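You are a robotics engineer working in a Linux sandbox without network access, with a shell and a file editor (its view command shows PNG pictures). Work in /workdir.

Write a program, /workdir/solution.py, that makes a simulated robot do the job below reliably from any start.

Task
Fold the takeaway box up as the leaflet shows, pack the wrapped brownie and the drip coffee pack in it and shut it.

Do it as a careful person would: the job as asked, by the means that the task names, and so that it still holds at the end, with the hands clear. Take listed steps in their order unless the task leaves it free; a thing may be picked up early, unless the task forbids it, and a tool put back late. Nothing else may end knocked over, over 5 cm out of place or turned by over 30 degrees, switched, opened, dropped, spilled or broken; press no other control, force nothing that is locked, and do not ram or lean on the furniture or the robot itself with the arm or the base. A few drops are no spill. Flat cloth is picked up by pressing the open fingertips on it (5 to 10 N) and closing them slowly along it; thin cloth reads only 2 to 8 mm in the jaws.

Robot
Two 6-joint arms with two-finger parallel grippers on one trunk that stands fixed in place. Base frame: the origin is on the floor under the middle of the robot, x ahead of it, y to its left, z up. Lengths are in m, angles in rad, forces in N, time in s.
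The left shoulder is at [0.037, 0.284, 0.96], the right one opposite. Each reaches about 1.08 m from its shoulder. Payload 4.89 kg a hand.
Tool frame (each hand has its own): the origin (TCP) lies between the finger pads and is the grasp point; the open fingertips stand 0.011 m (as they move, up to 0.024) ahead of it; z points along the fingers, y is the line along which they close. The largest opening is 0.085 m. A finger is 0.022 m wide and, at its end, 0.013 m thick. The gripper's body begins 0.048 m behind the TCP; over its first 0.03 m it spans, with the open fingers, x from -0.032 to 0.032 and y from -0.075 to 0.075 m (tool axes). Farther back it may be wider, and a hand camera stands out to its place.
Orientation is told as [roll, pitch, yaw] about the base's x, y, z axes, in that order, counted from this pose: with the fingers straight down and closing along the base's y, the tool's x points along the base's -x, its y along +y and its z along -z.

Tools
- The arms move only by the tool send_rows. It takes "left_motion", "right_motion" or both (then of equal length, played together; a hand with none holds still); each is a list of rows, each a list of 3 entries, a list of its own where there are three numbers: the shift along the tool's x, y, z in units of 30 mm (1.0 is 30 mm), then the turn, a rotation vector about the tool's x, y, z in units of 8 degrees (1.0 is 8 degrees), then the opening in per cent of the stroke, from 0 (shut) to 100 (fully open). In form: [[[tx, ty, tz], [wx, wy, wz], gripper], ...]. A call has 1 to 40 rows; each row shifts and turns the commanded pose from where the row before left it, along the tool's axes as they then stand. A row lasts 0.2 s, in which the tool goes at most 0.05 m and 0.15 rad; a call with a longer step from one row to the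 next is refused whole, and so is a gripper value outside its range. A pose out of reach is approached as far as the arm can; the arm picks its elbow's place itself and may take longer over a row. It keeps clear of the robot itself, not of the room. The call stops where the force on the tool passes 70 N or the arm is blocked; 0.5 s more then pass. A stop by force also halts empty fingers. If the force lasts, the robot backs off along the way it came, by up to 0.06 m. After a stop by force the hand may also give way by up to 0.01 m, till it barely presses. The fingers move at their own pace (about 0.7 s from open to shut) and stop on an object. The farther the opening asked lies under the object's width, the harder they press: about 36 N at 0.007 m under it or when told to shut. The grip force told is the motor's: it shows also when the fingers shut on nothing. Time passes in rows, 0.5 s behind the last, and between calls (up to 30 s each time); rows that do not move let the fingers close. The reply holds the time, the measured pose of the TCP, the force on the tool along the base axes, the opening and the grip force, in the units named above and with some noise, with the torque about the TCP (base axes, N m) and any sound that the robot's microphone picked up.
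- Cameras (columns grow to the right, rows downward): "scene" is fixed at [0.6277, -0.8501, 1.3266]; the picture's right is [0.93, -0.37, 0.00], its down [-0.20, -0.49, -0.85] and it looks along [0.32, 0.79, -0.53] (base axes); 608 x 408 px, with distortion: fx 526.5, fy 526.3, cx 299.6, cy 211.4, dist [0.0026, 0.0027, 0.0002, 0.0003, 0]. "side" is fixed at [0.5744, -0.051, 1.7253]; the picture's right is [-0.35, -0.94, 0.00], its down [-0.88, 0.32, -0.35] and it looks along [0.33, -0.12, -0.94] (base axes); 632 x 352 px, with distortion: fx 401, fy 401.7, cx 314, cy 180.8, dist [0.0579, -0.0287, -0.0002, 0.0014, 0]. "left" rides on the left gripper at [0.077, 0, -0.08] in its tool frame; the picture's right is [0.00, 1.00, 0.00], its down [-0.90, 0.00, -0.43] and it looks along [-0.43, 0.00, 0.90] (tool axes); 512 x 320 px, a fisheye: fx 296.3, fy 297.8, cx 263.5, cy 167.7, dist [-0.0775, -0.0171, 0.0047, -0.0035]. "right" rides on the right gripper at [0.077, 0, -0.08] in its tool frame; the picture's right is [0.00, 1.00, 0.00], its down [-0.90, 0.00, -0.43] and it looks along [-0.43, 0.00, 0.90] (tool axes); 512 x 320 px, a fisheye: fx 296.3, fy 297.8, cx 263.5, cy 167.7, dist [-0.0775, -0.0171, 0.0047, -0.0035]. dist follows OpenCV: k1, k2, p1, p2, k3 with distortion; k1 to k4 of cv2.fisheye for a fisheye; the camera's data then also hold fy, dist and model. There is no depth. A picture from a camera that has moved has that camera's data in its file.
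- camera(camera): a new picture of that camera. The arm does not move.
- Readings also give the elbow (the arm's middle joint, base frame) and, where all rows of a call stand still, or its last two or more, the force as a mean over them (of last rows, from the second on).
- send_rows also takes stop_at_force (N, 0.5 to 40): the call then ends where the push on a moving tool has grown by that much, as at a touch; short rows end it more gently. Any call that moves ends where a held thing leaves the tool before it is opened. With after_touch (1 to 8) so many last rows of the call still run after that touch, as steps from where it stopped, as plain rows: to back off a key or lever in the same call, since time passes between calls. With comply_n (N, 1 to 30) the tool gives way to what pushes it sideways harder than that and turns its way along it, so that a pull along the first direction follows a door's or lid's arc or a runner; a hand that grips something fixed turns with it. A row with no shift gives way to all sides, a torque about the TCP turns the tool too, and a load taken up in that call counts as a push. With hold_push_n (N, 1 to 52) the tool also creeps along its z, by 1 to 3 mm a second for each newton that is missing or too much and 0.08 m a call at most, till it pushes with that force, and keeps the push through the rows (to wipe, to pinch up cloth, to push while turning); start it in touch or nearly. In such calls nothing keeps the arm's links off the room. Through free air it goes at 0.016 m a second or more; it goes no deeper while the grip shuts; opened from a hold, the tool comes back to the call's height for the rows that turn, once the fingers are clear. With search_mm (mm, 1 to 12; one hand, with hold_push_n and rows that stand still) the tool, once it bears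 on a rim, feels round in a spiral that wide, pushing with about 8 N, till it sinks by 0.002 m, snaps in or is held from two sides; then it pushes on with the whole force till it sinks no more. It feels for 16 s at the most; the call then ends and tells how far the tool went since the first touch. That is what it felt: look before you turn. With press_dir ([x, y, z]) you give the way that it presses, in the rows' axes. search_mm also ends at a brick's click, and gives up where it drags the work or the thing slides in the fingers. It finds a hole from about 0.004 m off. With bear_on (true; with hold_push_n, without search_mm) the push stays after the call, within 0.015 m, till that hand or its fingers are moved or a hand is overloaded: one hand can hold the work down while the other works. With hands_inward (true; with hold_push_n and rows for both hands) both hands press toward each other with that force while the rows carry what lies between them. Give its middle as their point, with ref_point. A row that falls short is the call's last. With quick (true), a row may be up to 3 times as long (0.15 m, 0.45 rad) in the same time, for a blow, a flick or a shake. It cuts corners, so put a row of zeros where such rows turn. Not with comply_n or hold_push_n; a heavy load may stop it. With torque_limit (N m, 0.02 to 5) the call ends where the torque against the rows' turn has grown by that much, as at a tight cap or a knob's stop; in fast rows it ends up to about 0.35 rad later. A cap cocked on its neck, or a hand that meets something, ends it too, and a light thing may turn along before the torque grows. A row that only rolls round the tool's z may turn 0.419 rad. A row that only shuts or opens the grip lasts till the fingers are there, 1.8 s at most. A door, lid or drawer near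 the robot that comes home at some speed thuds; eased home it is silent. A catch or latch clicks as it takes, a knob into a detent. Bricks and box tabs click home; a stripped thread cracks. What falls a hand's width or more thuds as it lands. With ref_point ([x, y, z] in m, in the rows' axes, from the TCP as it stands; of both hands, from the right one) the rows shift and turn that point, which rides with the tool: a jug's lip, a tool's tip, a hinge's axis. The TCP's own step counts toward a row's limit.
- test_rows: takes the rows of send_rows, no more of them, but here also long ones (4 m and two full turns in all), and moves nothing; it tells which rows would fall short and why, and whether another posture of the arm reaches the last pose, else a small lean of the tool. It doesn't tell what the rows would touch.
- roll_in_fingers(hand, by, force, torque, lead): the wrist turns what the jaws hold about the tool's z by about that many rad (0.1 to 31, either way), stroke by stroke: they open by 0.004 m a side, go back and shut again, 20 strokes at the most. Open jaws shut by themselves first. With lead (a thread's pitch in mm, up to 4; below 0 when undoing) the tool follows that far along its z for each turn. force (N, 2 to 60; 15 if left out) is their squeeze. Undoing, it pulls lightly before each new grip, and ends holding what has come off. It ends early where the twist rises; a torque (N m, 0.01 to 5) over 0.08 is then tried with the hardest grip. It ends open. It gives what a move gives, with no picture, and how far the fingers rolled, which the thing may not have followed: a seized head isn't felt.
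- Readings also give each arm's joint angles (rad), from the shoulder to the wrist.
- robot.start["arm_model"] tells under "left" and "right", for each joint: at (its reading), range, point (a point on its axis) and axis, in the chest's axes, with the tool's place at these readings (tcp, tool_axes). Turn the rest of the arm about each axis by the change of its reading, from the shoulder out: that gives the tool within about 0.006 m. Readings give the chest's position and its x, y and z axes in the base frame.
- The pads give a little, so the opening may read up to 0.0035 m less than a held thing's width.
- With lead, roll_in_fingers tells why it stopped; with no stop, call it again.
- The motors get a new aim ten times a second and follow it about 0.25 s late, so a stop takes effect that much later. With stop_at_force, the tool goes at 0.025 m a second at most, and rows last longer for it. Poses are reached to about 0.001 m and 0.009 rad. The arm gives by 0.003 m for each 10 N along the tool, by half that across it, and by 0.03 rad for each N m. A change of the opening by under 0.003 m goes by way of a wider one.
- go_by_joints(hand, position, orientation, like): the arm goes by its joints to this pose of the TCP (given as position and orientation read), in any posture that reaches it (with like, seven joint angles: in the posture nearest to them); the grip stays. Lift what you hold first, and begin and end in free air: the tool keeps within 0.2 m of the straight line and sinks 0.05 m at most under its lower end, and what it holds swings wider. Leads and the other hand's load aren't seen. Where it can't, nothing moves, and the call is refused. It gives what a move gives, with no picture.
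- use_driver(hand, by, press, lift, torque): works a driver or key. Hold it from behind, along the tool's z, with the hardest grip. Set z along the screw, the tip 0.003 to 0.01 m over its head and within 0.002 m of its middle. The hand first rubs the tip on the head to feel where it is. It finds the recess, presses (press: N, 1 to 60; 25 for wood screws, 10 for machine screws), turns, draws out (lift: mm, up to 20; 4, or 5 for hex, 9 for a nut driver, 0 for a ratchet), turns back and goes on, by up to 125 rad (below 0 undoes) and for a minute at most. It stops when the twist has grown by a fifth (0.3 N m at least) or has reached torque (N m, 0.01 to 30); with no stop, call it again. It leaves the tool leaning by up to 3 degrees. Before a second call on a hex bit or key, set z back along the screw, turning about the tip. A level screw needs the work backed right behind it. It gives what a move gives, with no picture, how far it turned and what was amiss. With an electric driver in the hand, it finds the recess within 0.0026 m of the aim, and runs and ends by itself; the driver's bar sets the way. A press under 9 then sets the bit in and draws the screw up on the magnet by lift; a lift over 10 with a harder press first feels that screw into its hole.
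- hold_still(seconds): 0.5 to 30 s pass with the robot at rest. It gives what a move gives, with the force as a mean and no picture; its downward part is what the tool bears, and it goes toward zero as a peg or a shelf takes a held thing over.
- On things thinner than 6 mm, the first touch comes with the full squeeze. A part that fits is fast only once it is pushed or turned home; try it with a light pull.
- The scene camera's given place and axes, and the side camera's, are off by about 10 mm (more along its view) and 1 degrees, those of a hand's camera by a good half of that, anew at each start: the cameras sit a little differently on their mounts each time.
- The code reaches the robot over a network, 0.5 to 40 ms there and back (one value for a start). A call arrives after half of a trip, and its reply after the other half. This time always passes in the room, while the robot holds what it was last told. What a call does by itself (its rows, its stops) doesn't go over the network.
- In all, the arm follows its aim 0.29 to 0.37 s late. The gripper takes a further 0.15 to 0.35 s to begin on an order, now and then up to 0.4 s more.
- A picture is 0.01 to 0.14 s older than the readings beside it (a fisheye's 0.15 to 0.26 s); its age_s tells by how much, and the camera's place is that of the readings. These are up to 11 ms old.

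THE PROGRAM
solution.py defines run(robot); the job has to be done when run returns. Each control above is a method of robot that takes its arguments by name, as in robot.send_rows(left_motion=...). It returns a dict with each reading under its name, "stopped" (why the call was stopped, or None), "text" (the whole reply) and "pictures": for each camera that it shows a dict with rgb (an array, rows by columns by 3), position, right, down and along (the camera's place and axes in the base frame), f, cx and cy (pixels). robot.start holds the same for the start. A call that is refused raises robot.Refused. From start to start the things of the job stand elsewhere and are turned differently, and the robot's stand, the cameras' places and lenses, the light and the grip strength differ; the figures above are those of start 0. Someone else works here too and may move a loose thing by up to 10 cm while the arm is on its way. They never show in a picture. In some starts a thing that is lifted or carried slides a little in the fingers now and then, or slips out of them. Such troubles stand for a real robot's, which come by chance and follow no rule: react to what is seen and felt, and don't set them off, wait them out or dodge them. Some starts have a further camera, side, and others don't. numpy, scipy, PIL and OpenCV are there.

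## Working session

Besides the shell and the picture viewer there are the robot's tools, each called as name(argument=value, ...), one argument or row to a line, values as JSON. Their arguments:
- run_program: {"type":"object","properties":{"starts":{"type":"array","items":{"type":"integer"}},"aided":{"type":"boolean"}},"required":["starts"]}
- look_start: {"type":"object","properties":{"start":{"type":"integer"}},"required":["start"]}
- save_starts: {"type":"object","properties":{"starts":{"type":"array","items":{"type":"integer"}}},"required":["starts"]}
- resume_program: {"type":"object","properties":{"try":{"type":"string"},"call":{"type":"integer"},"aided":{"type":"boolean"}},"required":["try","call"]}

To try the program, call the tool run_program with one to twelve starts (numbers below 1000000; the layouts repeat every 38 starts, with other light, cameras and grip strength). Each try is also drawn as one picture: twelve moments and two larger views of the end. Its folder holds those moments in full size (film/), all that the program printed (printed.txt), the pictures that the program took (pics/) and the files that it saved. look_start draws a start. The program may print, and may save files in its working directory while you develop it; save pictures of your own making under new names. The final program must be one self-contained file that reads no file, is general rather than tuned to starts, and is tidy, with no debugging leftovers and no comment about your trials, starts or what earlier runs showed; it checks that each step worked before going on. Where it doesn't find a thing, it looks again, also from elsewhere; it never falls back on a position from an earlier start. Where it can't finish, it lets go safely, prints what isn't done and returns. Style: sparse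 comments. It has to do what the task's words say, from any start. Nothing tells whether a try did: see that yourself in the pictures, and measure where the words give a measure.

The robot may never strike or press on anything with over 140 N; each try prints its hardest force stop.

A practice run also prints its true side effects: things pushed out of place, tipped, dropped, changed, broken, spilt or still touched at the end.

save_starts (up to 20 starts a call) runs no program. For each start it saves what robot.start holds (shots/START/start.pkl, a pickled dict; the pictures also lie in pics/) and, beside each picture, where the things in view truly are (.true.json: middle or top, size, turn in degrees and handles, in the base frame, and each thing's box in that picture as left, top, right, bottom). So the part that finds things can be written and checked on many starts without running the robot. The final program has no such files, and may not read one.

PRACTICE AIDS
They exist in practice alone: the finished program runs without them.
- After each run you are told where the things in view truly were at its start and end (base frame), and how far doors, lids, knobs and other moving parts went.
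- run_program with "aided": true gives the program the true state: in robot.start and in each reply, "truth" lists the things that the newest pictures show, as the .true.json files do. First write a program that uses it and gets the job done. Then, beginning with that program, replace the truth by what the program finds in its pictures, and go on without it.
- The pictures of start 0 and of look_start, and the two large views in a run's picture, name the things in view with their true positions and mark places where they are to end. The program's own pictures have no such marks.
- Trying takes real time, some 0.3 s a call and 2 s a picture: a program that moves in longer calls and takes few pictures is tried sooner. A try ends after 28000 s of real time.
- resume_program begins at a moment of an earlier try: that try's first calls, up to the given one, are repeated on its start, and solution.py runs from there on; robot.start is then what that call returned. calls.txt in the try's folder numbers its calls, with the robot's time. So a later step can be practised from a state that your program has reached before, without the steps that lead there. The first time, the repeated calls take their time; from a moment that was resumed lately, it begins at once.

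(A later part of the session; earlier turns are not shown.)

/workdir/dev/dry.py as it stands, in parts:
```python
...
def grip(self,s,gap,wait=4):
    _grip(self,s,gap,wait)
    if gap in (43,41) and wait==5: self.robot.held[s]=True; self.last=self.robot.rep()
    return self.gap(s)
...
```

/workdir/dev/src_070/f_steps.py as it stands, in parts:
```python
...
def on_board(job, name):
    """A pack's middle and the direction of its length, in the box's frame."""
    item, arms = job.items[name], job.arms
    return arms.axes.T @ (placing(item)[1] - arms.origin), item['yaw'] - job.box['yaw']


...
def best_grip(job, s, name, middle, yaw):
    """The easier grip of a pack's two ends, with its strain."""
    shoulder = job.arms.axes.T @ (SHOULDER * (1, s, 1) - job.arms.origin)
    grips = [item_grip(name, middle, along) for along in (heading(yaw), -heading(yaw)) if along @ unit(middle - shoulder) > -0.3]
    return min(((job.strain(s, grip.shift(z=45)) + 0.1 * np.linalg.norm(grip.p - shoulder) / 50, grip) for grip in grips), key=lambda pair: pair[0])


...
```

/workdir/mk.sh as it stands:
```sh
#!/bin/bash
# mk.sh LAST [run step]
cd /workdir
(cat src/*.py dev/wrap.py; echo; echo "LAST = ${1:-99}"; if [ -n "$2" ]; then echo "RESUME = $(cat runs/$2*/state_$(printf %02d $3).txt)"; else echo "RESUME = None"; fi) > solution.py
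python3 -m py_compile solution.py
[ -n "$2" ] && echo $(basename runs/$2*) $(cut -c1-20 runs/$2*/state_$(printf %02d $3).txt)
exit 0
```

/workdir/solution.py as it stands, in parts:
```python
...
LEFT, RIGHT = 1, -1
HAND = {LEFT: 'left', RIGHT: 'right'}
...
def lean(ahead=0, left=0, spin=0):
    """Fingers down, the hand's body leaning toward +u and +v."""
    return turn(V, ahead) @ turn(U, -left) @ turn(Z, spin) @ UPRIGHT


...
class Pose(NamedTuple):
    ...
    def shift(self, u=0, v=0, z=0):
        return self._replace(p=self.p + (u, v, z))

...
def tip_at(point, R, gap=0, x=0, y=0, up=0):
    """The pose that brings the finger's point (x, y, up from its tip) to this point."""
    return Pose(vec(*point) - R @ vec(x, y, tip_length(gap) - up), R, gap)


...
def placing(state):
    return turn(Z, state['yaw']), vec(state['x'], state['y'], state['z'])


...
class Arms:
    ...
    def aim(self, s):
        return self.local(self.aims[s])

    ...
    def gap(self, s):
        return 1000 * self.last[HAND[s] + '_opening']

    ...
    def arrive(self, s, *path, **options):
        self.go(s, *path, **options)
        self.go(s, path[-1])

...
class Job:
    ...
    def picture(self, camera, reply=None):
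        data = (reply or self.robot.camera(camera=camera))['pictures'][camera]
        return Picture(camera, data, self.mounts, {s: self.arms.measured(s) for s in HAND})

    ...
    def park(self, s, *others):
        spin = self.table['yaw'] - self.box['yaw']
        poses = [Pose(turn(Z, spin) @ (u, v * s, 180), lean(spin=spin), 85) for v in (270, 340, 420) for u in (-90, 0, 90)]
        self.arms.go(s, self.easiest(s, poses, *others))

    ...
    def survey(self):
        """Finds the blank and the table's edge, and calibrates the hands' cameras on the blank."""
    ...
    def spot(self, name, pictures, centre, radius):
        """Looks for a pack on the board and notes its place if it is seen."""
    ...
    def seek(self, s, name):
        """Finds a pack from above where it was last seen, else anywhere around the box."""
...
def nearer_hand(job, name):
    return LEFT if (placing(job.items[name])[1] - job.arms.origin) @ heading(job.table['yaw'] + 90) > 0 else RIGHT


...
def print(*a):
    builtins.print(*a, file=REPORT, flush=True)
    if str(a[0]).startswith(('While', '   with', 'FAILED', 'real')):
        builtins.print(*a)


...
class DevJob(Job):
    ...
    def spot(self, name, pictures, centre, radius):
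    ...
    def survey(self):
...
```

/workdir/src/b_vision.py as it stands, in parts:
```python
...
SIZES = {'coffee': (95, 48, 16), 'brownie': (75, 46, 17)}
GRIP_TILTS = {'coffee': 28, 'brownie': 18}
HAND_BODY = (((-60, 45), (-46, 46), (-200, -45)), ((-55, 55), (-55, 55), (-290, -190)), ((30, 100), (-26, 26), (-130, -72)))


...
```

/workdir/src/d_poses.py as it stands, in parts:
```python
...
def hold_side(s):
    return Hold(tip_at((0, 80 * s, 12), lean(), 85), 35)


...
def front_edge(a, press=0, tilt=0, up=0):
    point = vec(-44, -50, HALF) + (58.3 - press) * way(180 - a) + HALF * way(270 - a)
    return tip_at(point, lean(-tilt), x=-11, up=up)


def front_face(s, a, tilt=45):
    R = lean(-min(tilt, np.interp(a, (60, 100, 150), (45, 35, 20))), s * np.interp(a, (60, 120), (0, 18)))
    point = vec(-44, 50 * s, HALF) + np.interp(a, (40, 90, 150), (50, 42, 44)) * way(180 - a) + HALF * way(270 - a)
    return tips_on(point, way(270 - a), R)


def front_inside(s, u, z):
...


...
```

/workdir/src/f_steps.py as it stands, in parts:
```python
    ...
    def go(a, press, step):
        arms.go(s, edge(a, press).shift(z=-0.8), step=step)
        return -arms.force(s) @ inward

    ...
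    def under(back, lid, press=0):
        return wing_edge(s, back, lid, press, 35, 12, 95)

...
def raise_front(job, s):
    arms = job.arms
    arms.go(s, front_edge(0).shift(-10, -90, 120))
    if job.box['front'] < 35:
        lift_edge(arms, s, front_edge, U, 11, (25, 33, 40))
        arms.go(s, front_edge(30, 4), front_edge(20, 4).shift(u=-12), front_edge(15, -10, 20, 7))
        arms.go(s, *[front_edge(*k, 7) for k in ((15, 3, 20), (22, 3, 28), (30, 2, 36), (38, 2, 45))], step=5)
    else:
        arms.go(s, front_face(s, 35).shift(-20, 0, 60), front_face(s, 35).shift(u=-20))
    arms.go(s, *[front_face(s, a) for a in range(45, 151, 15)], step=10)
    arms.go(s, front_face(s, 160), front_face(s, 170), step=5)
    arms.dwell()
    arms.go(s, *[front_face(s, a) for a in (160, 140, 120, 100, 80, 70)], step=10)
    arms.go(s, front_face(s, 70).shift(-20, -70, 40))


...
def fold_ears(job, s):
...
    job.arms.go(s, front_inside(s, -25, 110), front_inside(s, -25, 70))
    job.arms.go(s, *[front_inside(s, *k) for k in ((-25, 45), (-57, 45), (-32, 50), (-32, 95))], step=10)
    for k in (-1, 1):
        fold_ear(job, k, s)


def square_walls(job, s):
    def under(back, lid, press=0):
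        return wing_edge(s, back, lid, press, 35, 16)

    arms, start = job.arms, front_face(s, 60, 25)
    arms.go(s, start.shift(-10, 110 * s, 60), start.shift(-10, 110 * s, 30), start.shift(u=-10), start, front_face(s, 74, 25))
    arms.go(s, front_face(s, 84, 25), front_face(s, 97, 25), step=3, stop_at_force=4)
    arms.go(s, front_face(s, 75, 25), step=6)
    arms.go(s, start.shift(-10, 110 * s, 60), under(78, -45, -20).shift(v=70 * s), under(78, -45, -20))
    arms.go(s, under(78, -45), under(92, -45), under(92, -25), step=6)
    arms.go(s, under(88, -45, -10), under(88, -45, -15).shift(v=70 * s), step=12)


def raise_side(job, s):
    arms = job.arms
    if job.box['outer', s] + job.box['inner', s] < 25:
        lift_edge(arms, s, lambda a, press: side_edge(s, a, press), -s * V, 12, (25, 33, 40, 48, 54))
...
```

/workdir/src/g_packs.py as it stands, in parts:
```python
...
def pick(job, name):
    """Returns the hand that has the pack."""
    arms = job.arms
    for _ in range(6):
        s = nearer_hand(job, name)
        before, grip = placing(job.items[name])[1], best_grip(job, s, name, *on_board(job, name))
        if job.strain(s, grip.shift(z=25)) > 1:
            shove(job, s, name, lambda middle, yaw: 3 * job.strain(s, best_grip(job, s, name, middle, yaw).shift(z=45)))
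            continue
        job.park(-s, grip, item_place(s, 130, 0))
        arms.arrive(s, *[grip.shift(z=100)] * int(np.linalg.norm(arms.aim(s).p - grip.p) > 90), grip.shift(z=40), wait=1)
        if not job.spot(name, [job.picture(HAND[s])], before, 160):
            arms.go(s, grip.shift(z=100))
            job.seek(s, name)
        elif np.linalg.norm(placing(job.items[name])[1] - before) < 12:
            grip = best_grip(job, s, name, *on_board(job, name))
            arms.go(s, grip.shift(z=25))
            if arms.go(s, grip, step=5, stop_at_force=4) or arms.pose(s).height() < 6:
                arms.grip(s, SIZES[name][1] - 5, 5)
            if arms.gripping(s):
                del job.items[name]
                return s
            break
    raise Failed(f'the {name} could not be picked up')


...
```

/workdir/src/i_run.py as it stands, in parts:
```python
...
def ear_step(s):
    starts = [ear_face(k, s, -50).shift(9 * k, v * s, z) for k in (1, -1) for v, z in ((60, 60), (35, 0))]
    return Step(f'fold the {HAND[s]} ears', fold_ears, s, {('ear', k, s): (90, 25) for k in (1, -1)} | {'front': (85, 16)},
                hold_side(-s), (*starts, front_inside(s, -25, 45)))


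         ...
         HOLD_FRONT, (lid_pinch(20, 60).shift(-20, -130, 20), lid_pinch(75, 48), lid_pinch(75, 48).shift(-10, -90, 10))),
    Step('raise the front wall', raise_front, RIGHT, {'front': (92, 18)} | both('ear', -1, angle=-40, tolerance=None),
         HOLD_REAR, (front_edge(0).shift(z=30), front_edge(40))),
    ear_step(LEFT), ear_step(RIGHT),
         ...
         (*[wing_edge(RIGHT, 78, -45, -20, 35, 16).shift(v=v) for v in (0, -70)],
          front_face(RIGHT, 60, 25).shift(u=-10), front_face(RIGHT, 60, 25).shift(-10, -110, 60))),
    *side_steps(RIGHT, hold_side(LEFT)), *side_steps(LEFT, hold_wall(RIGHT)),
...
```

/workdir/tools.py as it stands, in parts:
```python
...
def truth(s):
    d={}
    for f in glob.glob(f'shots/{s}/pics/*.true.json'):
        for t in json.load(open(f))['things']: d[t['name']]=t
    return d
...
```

```bash
cd /workdir; python3 - <<'P'
def sub(f,a,b):
    t=open('src/'+f).read(); assert t.count(a)==1,(f,a,t.count(a)); open('src/'+f,'w').write(t.replace(a,b))
sub('d_poses.py','''def front_inside(s, u, z):
    return tip_at((u, 55 * s, z), lean(0, 25 * s), x=11)
''','''def between_walls(s, u, z):
    return tip_at((u, 58 * s, z), lean(0, 18 * s))
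''')
sub('f_steps.py','''    """The front wall is first tipped outward, so that its ear swings clear of the floor."""
    job.arms.go(s, front_inside(s, -25, 110), front_inside(s, -25, 70))
    job.arms.go(s, *[front_inside(s, *k) for k in ((-25, 45), (-57, 45), (-32, 50), (-32, 95))], step=10)
''','')
sub('f_steps.py','''    arms.go(s, front_face(s, 70).shift(-20, -70, 40))
''','''    # The wall is left leaning outward, so that its ears will swing clear of the floor.
    arms.go(s, *[between_walls(s, *k) for k in ((-80, 75), (-12, 75), (-12, 47), (-46, 47), (-20, 50), (-20, 90))], step=12)
''')
sub('f_steps.py','''    arms.go(s, under(88, -45, -10), under(88, -45, -15).shift(v=70 * s), step=12)
''','''    arms.go(s, under(88, -45, -10), under(88, -45, -15).shift(v=70 * s), step=12)
    arms.arrive(s, between_walls(s, 0, 100).shift(v=110 * s), between_walls(s, 0, 80), between_walls(s, 0, 54))
    for u in (24, 32.5, -24, -31):
        arms.go(s, between_walls(s, u, 54), step=6)
    arms.go(s, between_walls(s, 0, 54), between_walls(s, 0, 90))
''')
sub('f_steps.py','''def square_walls(job, s):
''','''def square_walls(job, s):
    """Tips the front and back walls inward till their ears meet the floor, then eases them upright."""
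''')
sub('i_run.py',''',
                hold_side(-s), (*starts, front_inside(s, -25, 45)))''',', hold_side(-s), starts)')
sub('i_run.py',"{'front': (92, 18)}","{'front': (85, 18)}")
sub('i_run.py',"(front_edge(0).shift(z=30), front_edge(40))","(front_edge(0).shift(z=30), front_edge(40), between_walls(RIGHT, -12, 75))")
sub('i_run.py',"front_face(RIGHT, 60, 25).shift(-10, -110, 60))","front_face(RIGHT, 60, 25).shift(-10, -110, 60), between_walls(RIGHT, 0, 80))")
P
cat > dev/x3.py <<'P'


def experiment(job, spy):
    arms = job.arms
    job.survey()
    name = 'brownie'
    s = nearer_hand(job, name)
    job.park(-s)
    job.seek(s, name)
    for _ in range(2):
        grip = best_grip(job, s, name, *on_board(job, name))
        arms.arrive(s, grip.shift(z=100), grip.shift(z=40), wait=1)
        job.spot(name, [job.picture(HAND[s])], placing(job.items[name])[1], 160)
    grip = best_grip(job, s, name, *on_board(job, name))
    arms.go(s, grip.shift(z=25))
    arms.go(s, grip, step=5, stop_at_force=4)
    G = (39.5, 38, 36.5, 35)[int(round(job.box['y'] / 25)) % 4]
    arms.grip(s, G, 5)
    out = [G]
    for z in (0, 30, 0, -29):
        arms.go(s, arms.aim(s).shift(z=z), wait=3)
        out.append((round(arms.gap(s), 1), arms.last[HAND[s] + '_grasp_force']))
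    arms.grip(s, 70)
    arms.go(s, arms.aim(s).shift(z=80))
    builtins.print(out)
P
./mk.sh; cat dev/x3.py >> solution.py; python3 - <<'P'
import sys; sys.path.insert(0,'/workdir'); import tools
print({n:int(round(tools.truth(n)['takeaway box']['centre'][1]*1e3/25))%4 for n in (2,3,5,6,9,11,14,18,20,22)})
P
```

```text
{2: 2, 3: 2, 5: 2, 6: 2, 9: 2, 11: 0, 14: 2, 18: 2, 20: 2, 22: 2}
```

```bash
cd /workdir; python3 - <<'P'
import sys; sys.path.insert(0,'/workdir'); import tools
print({n:(tools.truth(n)['wrapped brownie']['centre'][:2], int(tools.truth(n)['wrapped brownie']['centre'][0]*1e3//20)%4) for n in (2,3,5,6,9,11,14,18,20,22)})
P
sed -i "s|int(round(job.box\['y'\] / 25)) % 4|int([t for k, t in spy.truth.items() if 'brownie' in k][0]['centre'][0] * 1e3 // 20) % 4|" dev/x3.py; ./mk.sh; cat dev/x3.py >> solution.py; python3 -m py_compile solution.py
```

```text
{2: ([0.855, 0.251], 2), 3: ([0.93, 0.197], 2), 5: ([0.889, 0.197], 0), 6: ([0.937, 0.242], 2), 9: ([0.857, 0.238], 2), 11: ([0.939, 0.178], 2), 14: ([0.815, 0.349], 0), 18: ([0.884, 0.277], 0), 20: ([0.957, 0.269], 3), 22: ([0.934, 0.233], 2)}
```

run_program(
  starts=[2,5,20],
  aided=true,
)

```text
start 2: the program ran to its end; ended at 57 s after 31 calls; force stops 0; side effects: none; picture: runs/074_start2/film.png
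truly, at the start (base frame, m): takeaway box middle [0.75, -0.04, 0.749], turned -90.0 degrees; wrapped brownie middle [0.855, 0.251, 0.756], turned 109.0 degrees; takeaway box inside top [0.754, -0.04, 0.751], turned -90.0 degrees; drip coffee pack middle [0.904, -0.25, 0.756], turned -167.0 degrees; takeaway box left inner wall middle [0.75, 0.141, 0.749], turned to -0.0 degrees (shut 90.0, open 0.0); takeaway box left wall top middle [0.75, 0.11, 0.749], turned to -0.0 degrees (shut 90.0, open 0.0); takeaway box left front ear middle [0.679, 0.064, 0.749], turned to -0.0 degrees (shut 90.0, open 0.0); takeaway box right inner wall middle [0.75, -0.221, 0.749], turned to -0.0 degrees (shut 90.0, open 0.0); takeaway box left outer wall middle [0.75, 0.078, 0.749], turned to 0.0 degrees (shut 90.0, open 0.0); takeaway box right front ear middle [0.679, -0.144, 0.749], turned to -0.0 degrees (shut 90.0, open 0.0); takeaway box right wall top middle [0.75, -0.19, 0.749], turned to -0.0 degrees (shut 90.0, open 0.0); takeaway box right outer wall middle [0.75, -0.158, 0.749], turned to 0.0 degrees (shut 90.0, open 0.0); takeaway box left back ear middle [0.821, 0.064, 0.749], turned to 0.0 degrees (shut 90.0, open 0.0); takeaway box right back ear middle [0.821, -0.144, 0.749], turned to 0.0 degrees (shut 90.0, open 0.0); takeaway box front wall middle [0.677, -0.04, 0.749], turned to 0.0 degrees (shut 90.0, open 0.0); takeaway box left lid wing middle [0.894, 0.058, 0.749], turned to 0.0 degrees (shut 90.0, open 0.0)
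truly, at the end (base frame, m): takeaway box middle [0.75, -0.04, 0.749], turned -90.0 degrees; wrapped brownie middle [0.785, 0.25, 0.756], turned 126.0 degrees; takeaway box inside top [0.754, -0.04, 0.751], turned -90.0 degrees; drip coffee pack middle [0.904, -0.25, 0.756], turned -167.0 degrees; takeaway box left inner wall middle [0.75, 0.141, 0.749], turned to 0.0 degrees (shut 90.0, open 0.0); takeaway box left wall top middle [0.75, 0.11, 0.749], turned to 0.0 degrees (shut 90.0, open 0.0); takeaway box left outer wall middle [0.75, 0.078, 0.749], turned to -0.0 degrees (shut 90.0, open 0.0); takeaway box left back ear middle [0.821, 0.064, 0.749], turned to -0.0 degrees (shut 90.0, open 0.0); takeaway box right inner wall middle [0.75, -0.221, 0.749], turned to 0.0 degrees (shut 90.0, open 0.0); takeaway box right wall top middle [0.75, -0.19, 0.749], turned to 0.0 degrees (shut 90.0, open 0.0); takeaway box left front ear middle [0.679, 0.064, 0.749], turned to -0.0 degrees (shut 90.0, open 0.0); takeaway box right front ear middle [0.679, -0.144, 0.749], turned to -0.0 degrees (shut 90.0, open 0.0); takeaway box left lid wing middle [0.894, 0.058, 0.749], turned to 0.0 degrees (shut 90.0, open 0.0); takeaway box right outer wall middle [0.75, -0.158, 0.749], turned to -0.0 degrees (shut 90.0, open 0.0); takeaway box right back ear middle [0.821, -0.144, 0.749], turned to 0.0 degrees (shut 90.0, open 0.0); takeaway box back wall middle [0.823, -0.04, 0.749], turned to -0.0 degrees (shut 90.0, open 0.0)
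truly, parts that move: takeaway box left inner wall turns from 90 (shut) to 0 (open) degrees: -0 at the start, -0 to -0 on the way, 0 at the end; takeaway box left wall top turns from 90 (shut) to 0 (open) degrees: -0 at the start, -0 to -0 on the way, 0 at the end; takeaway box left front ear turns from 90 (shut) to 0 (open) degrees: -0 at the start, -0 to -0 on the way, -0 at the end; takeaway box right inner wall turns from 90 (shut) to 0 (open) degrees: -0 at the start, -0 to -0 on the way, 0 at the end; takeaway box left outer wall turns from 90 (shut) to 0 (open) degrees: 0 at the start, 0 to 0 on the way, -0 at the end; takeaway box right front ear turns from 90 (shut) to 0 (open) degrees: -0 at the start, -0 to -0 on the way, -0 at the end; takeaway box right wall top turns from 90 (shut) to 0 (open) degrees: -0 at the start, -0 to -0 on the way, 0 at the end; takeaway box right outer wall turns from 90 (shut) to 0 (open) degrees: 0 at the start, 0 to 0 on the way, -0 at the end
[35, (36.1, 6.0), (36.1, 5.1), (36.1, 6.5), (36.1, 5.4)]

start 5: the program ran to its end; ended at 54 s after 30 calls; force stops 0; side effects: none; picture: runs/074_start5/film.png
truly, at the start (base frame, m): takeaway box middle [0.75, -0.04, 0.749], turned -90.0 degrees; wrapped brownie middle [0.889, 0.197, 0.756], turned -171.0 degrees; takeaway box inside top [0.754, -0.04, 0.751], turned -90.0 degrees; drip coffee pack middle [0.899, -0.322, 0.756], turned 82.0 degrees; takeaway box left inner wall middle [0.75, 0.141, 0.749], turned to -0.0 degrees (shut 90.0, open 0.0); takeaway box left front ear middle [0.679, 0.064, 0.749], turned to -0.0 degrees (shut 90.0, open 0.0); takeaway box left wall top middle [0.75, 0.11, 0.749], turned to -0.0 degrees (shut 90.0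, open 0.0); takeaway box left outer wall middle [0.75, 0.078, 0.749], turned to 0.0 degrees (shut 90.0, open 0.0); takeaway box right front ear middle [0.679, -0.144, 0.749], turned to -0.0 degrees (shut 90.0, open 0.0); takeaway box right inner wall middle [0.75, -0.221, 0.749], turned to -0.0 degrees (shut 90.0, open 0.0); takeaway box right wall top middle [0.75, -0.19, 0.749], turned to -0.0 degrees (shut 90.0, open 0.0); takeaway box left back ear middle [0.821, 0.064, 0.749], turned to 0.0 degrees (shut 90.0, open 0.0); takeaway box right outer wall middle [0.75, -0.158, 0.749], turned to 0.0 degrees (shut 90.0, open 0.0); takeaway box front wall middle [0.677, -0.04, 0.749], turned to 0.0 degrees (shut 90.0, open 0.0); takeaway box right back ear middle [0.821, -0.144, 0.749], turned to 0.0 degrees (shut 90.0, open 0.0); takeaway box left lid wing middle [0.894, 0.058, 0.749], turned to 0.0 degrees (shut 90.0, open 0.0)
truly, at the end (base frame, m): takeaway box middle [0.75, -0.04, 0.749], turned -90.0 degrees; wrapped brownie middle [0.888, 0.197, 0.756], turned -172.0 degrees; takeaway box inside top [0.754, -0.04, 0.751], turned -90.0 degrees; drip coffee pack middle [0.899, -0.322, 0.756], turned 82.0 degrees; takeaway box left lid wing middle [0.894, 0.058, 0.749], turned to 0.0 degrees (shut 90.0, open 0.0); takeaway box left inner wall middle [0.75, 0.141, 0.749], turned to 0.0 degrees (shut 90.0, open 0.0); takeaway box left back ear middle [0.821, 0.064, 0.749], turned to -0.0 degrees (shut 90.0, open 0.0); takeaway box left wall top middle [0.75, 0.11, 0.749], turned to 0.0 degrees (shut 90.0, open 0.0); takeaway box left outer wall middle [0.75, 0.078, 0.749], turned to -0.0 degrees (shut 90.0, open 0.0); takeaway box right inner wall middle [0.75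, -0.221, 0.749], turned to 0.0 degrees (shut 90.0, open 0.0); takeaway box right wall top middle [0.75, -0.19, 0.749], turned to 0.0 degrees (shut 90.0, open 0.0); takeaway box right front ear middle [0.679, -0.144, 0.749], turned to -0.0 degrees (shut 90.0, open 0.0); takeaway box right outer wall middle [0.75, -0.158, 0.749], turned to -0.0 degrees (shut 90.0, open 0.0); takeaway box lid middle [0.894, -0.04, 0.749], turned to 0.0 degrees (shut 90.0, open 0.0); box board middle [0.835, -0.04, 0.744], turned -90.0 degrees; takeaway box back wall middle [0.823, -0.04, 0.749], turned to -0.0 degrees (shut 90.0, open 0.0)
truly, parts that move: takeaway box left inner wall turns from 90 (shut) to 0 (open) degrees: -0 at the start, -0 to -0 on the way, 0 at the end; takeaway box left front ear turns from 90 (shut) to 0 (open) degrees: -0 at the start, -0 to -0 on the way, -0 at the end; takeaway box left wall top turns from 90 (shut) to 0 (open) degrees: -0 at the start, -0 to -0 on the way, 0 at the end; takeaway box left outer wall turns from 90 (shut) to 0 (open) degrees: 0 at the start, 0 to 0 on the way, -0 at the end; takeaway box right front ear turns from 90 (shut) to 0 (open) degrees: -0 at the start, -0 to -0 on the way, -0 at the end; takeaway box right inner wall turns from 90 (shut) to 0 (open) degrees: -0 at the start, -0 to -0 on the way, 0 at the end; takeaway box right wall top turns from 90 (shut) to 0 (open) degrees: -0 at the start, -0 to -0 on the way, 0 at the end; takeaway box left back ear turns from 90 (shut) to 0 (open) degrees: 0 at the start, 0 to 0 on the way, -0 at the end
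[39.5, (41.1, 3.4), (40.4, 2.6), (40.4, 2.2), (40.4, 2.6)]

start 20: the program ran to its end; ended at 57 s after 30 calls; force stops 0; side effects: none; picture: runs/074_start20/film.png
truly, at the start (base frame, m): takeaway box middle [0.75, 0.06, 0.749], turned -90.0 degrees; wrapped brownie middle [0.957, 0.269, 0.756], turned -82.0 degrees; takeaway box inside top [0.754, 0.06, 0.751], turned -90.0 degrees; drip coffee pack middle [0.864, -0.208, 0.756], turned 149.0 degrees; takeaway box right inner wall middle [0.75, -0.121, 0.749], turned to -0.0 degrees (shut 90.0, open 0.0); takeaway box right front ear middle [0.679, -0.044, 0.749], turned to -0.0 degrees (shut 90.0, open 0.0); takeaway box right wall top middle [0.75, -0.09, 0.749], turned to -0.0 degrees (shut 90.0, open 0.0); takeaway box right outer wall middle [0.75, -0.058, 0.749], turned to 0.0 degrees (shut 90.0, open 0.0); takeaway box left front ear middle [0.679, 0.164, 0.749], turned to -0.0 degrees (shut 90.0, open 0.0); takeaway box left inner wall middle [0.75, 0.241, 0.749], turned to -0.0 degrees (shut 90.0, open 0.0); takeaway box left wall top middle [0.75, 0.21, 0.749], turned to -0.0 degrees (shut 90.0, open 0.0); takeaway box left outer wall middle [0.75, 0.178, 0.749], turned to 0.0 degrees (shut 90.0, open 0.0); takeaway box right back ear middle [0.821, -0.044, 0.749], turned to 0.0 degrees (shut 90.0, open 0.0); takeaway box front wall middle [0.677, 0.06, 0.749], turned to 0.0 degrees (shut 90.0, open 0.0); takeaway box left back ear middle [0.821, 0.164, 0.749], turned to 0.0 degrees (shut 90.0, open 0.0); takeaway box right lid wing middle [0.894, -0.038, 0.749], turned to 0.0 degrees (shut 90.0, open 0.0)
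truly, at the end (base frame, m): takeaway box middle [0.75, 0.06, 0.749], turned -90.0 degrees; wrapped brownie middle [0.998, 0.331, 0.756], turned -74.0 degrees; takeaway box inside top [0.754, 0.06, 0.751], turned -90.0 degrees; drip coffee pack middle [0.864, -0.208, 0.756], turned 149.0 degrees; takeaway box right inner wall middle [0.75, -0.121, 0.749], turned to 0.0 degrees (shut 90.0, open 0.0); takeaway box right wall top middle [0.75, -0.09, 0.749], turned to 0.0 degrees (shut 90.0, open 0.0); takeaway box left lid wing middle [0.894, 0.158, 0.749], turned to 0.0 degrees (shut 90.0, open 0.0); takeaway box right front ear middle [0.679, -0.044, 0.749], turned to -0.0 degrees (shut 90.0, open 0.0); takeaway box right outer wall middle [0.75, -0.058, 0.749], turned to -0.0 degrees (shut 90.0, open 0.0); takeaway box left back ear middle [0.821, 0.164, 0.749], turned to 0.0 degrees (shut 90.0, open 0.0); takeaway box left inner wall middle [0.75, 0.241, 0.749], turned to 0.0 degrees (shut 90.0, open 0.0); takeaway box right back ear middle [0.821, -0.044, 0.749], turned to 0.0 degrees (shut 90.0, open 0.0); takeaway box left wall top middle [0.75, 0.21, 0.749], turned to 0.0 degrees (shut 90.0, open 0.0); takeaway box tuck flap middle [0.962, 0.06, 0.749], turned to 0.0 degrees (shut 90.0, open 0.0); takeaway box left outer wall middle [0.75, 0.178, 0.749], turned to -0.0 degrees (shut 90.0, open 0.0); takeaway box lid middle [0.894, 0.06, 0.749], turned to 0.0 degrees (shut 90.0, open 0.0)
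truly, parts that move: takeaway box right inner wall turns from 90 (shut) to 0 (open) degrees: -0 at the start, -0 to -0 on the way, 0 at the end; takeaway box right front ear turns from 90 (shut) to 0 (open) degrees: -0 at the start, -0 to -0 on the way, -0 at the end; takeaway box right wall top turns from 90 (shut) to 0 (open) degrees: -0 at the start, -0 to -0 on the way, 0 at the end; takeaway box right outer wall turns from 90 (shut) to 0 (open) degrees: 0 at the start, 0 to 0 on the way, -0 at the end; takeaway box left front ear turns from 90 (shut) to 0 (open) degrees: -0 at the start, -0 to -0 on the way, -0 at the end; takeaway box left inner wall turns from 90 (shut) to 0 (open) degrees: -0 at the start, -0 to -0 on the way, 0 at the end; takeaway box left wall top turns from 90 (shut) to 0 (open) degrees: -0 at the start, -0 to -0 on the way, 0 at the end; takeaway box left outer wall turns from 90 (shut) to 0 (open) degrees: 0 at the start, 0 to 0 on the way, -0 at the end
[38, (39.9, 4.0), (39.4, 3.0), (39.4, 3.4), (39.4, 2.7)]
```

```bash
cd /workdir; python3 - <<'P'
def sub(f,a,b):
    t=open('src/'+f).read(); assert t.count(a)==1,(f,a,t.count(a)); open('src/'+f,'w').write(t.replace(a,b))
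sub('b_vision.py',"GRIP_TILTS = {'coffee': 28, 'brownie': 18}\n","GRIP_TILTS = {'coffee': 28, 'brownie': 18}\nGRIP_GAPS = {'coffee': 43, 'brownie': 39}\n")
sub('g_packs.py',"arms.grip(s, SIZES[name][1] - 5, 5)","arms.grip(s, GRIP_GAPS[name], 5)")
P
sed -i 's/if gap in (43,41) and wait==5/if gap in (43,39) and wait==5/' dev/dry.py; ./mk.sh; (seq 0 37 | xargs -P 2 -n 10 python3 dev/dry.py > /tmp/dry.txt); grep -c start /tmp/dry.txt; grep -v '^start' /tmp/dry.txt | sort | uniq -c | sort -rn | head -20; grep -E '^start (1|4) ' /tmp/dry.txt
```

```text
38
      1      swing the lid over press:209 (1,) strain 1.5 clear 367 ('hand', 'w2')
      1      square the box press:209 (1,) strain 1.5 clear 378 ('hand', 'w2')
      1      lift the lid shove:60 (-1,) strain 1.9 clear 111 ('hand', 'elbow')
start 1 9s calls 394 sim 872 shove cof [46, -66] | shove bro [-14, 53] | lift the lid:[130, 20],-50T | fold the left ea:[118, -60],10T | fold the right e:[94, 20],-8T | fold the flap:[106, 20],28W | fold the left wi:[118, 0],22W | fold the right w:[106, 60],-26W | shove bro [-57, -57]
start 4 7s calls 361 sim 805 lift the lid:[82, 40],-8T | raise the back w:[142, 0],-50T | fold the left ea:[82, 80],-8T | fold the flap:[94, 60],16W | fold the right w:[106, 140],-26W
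```

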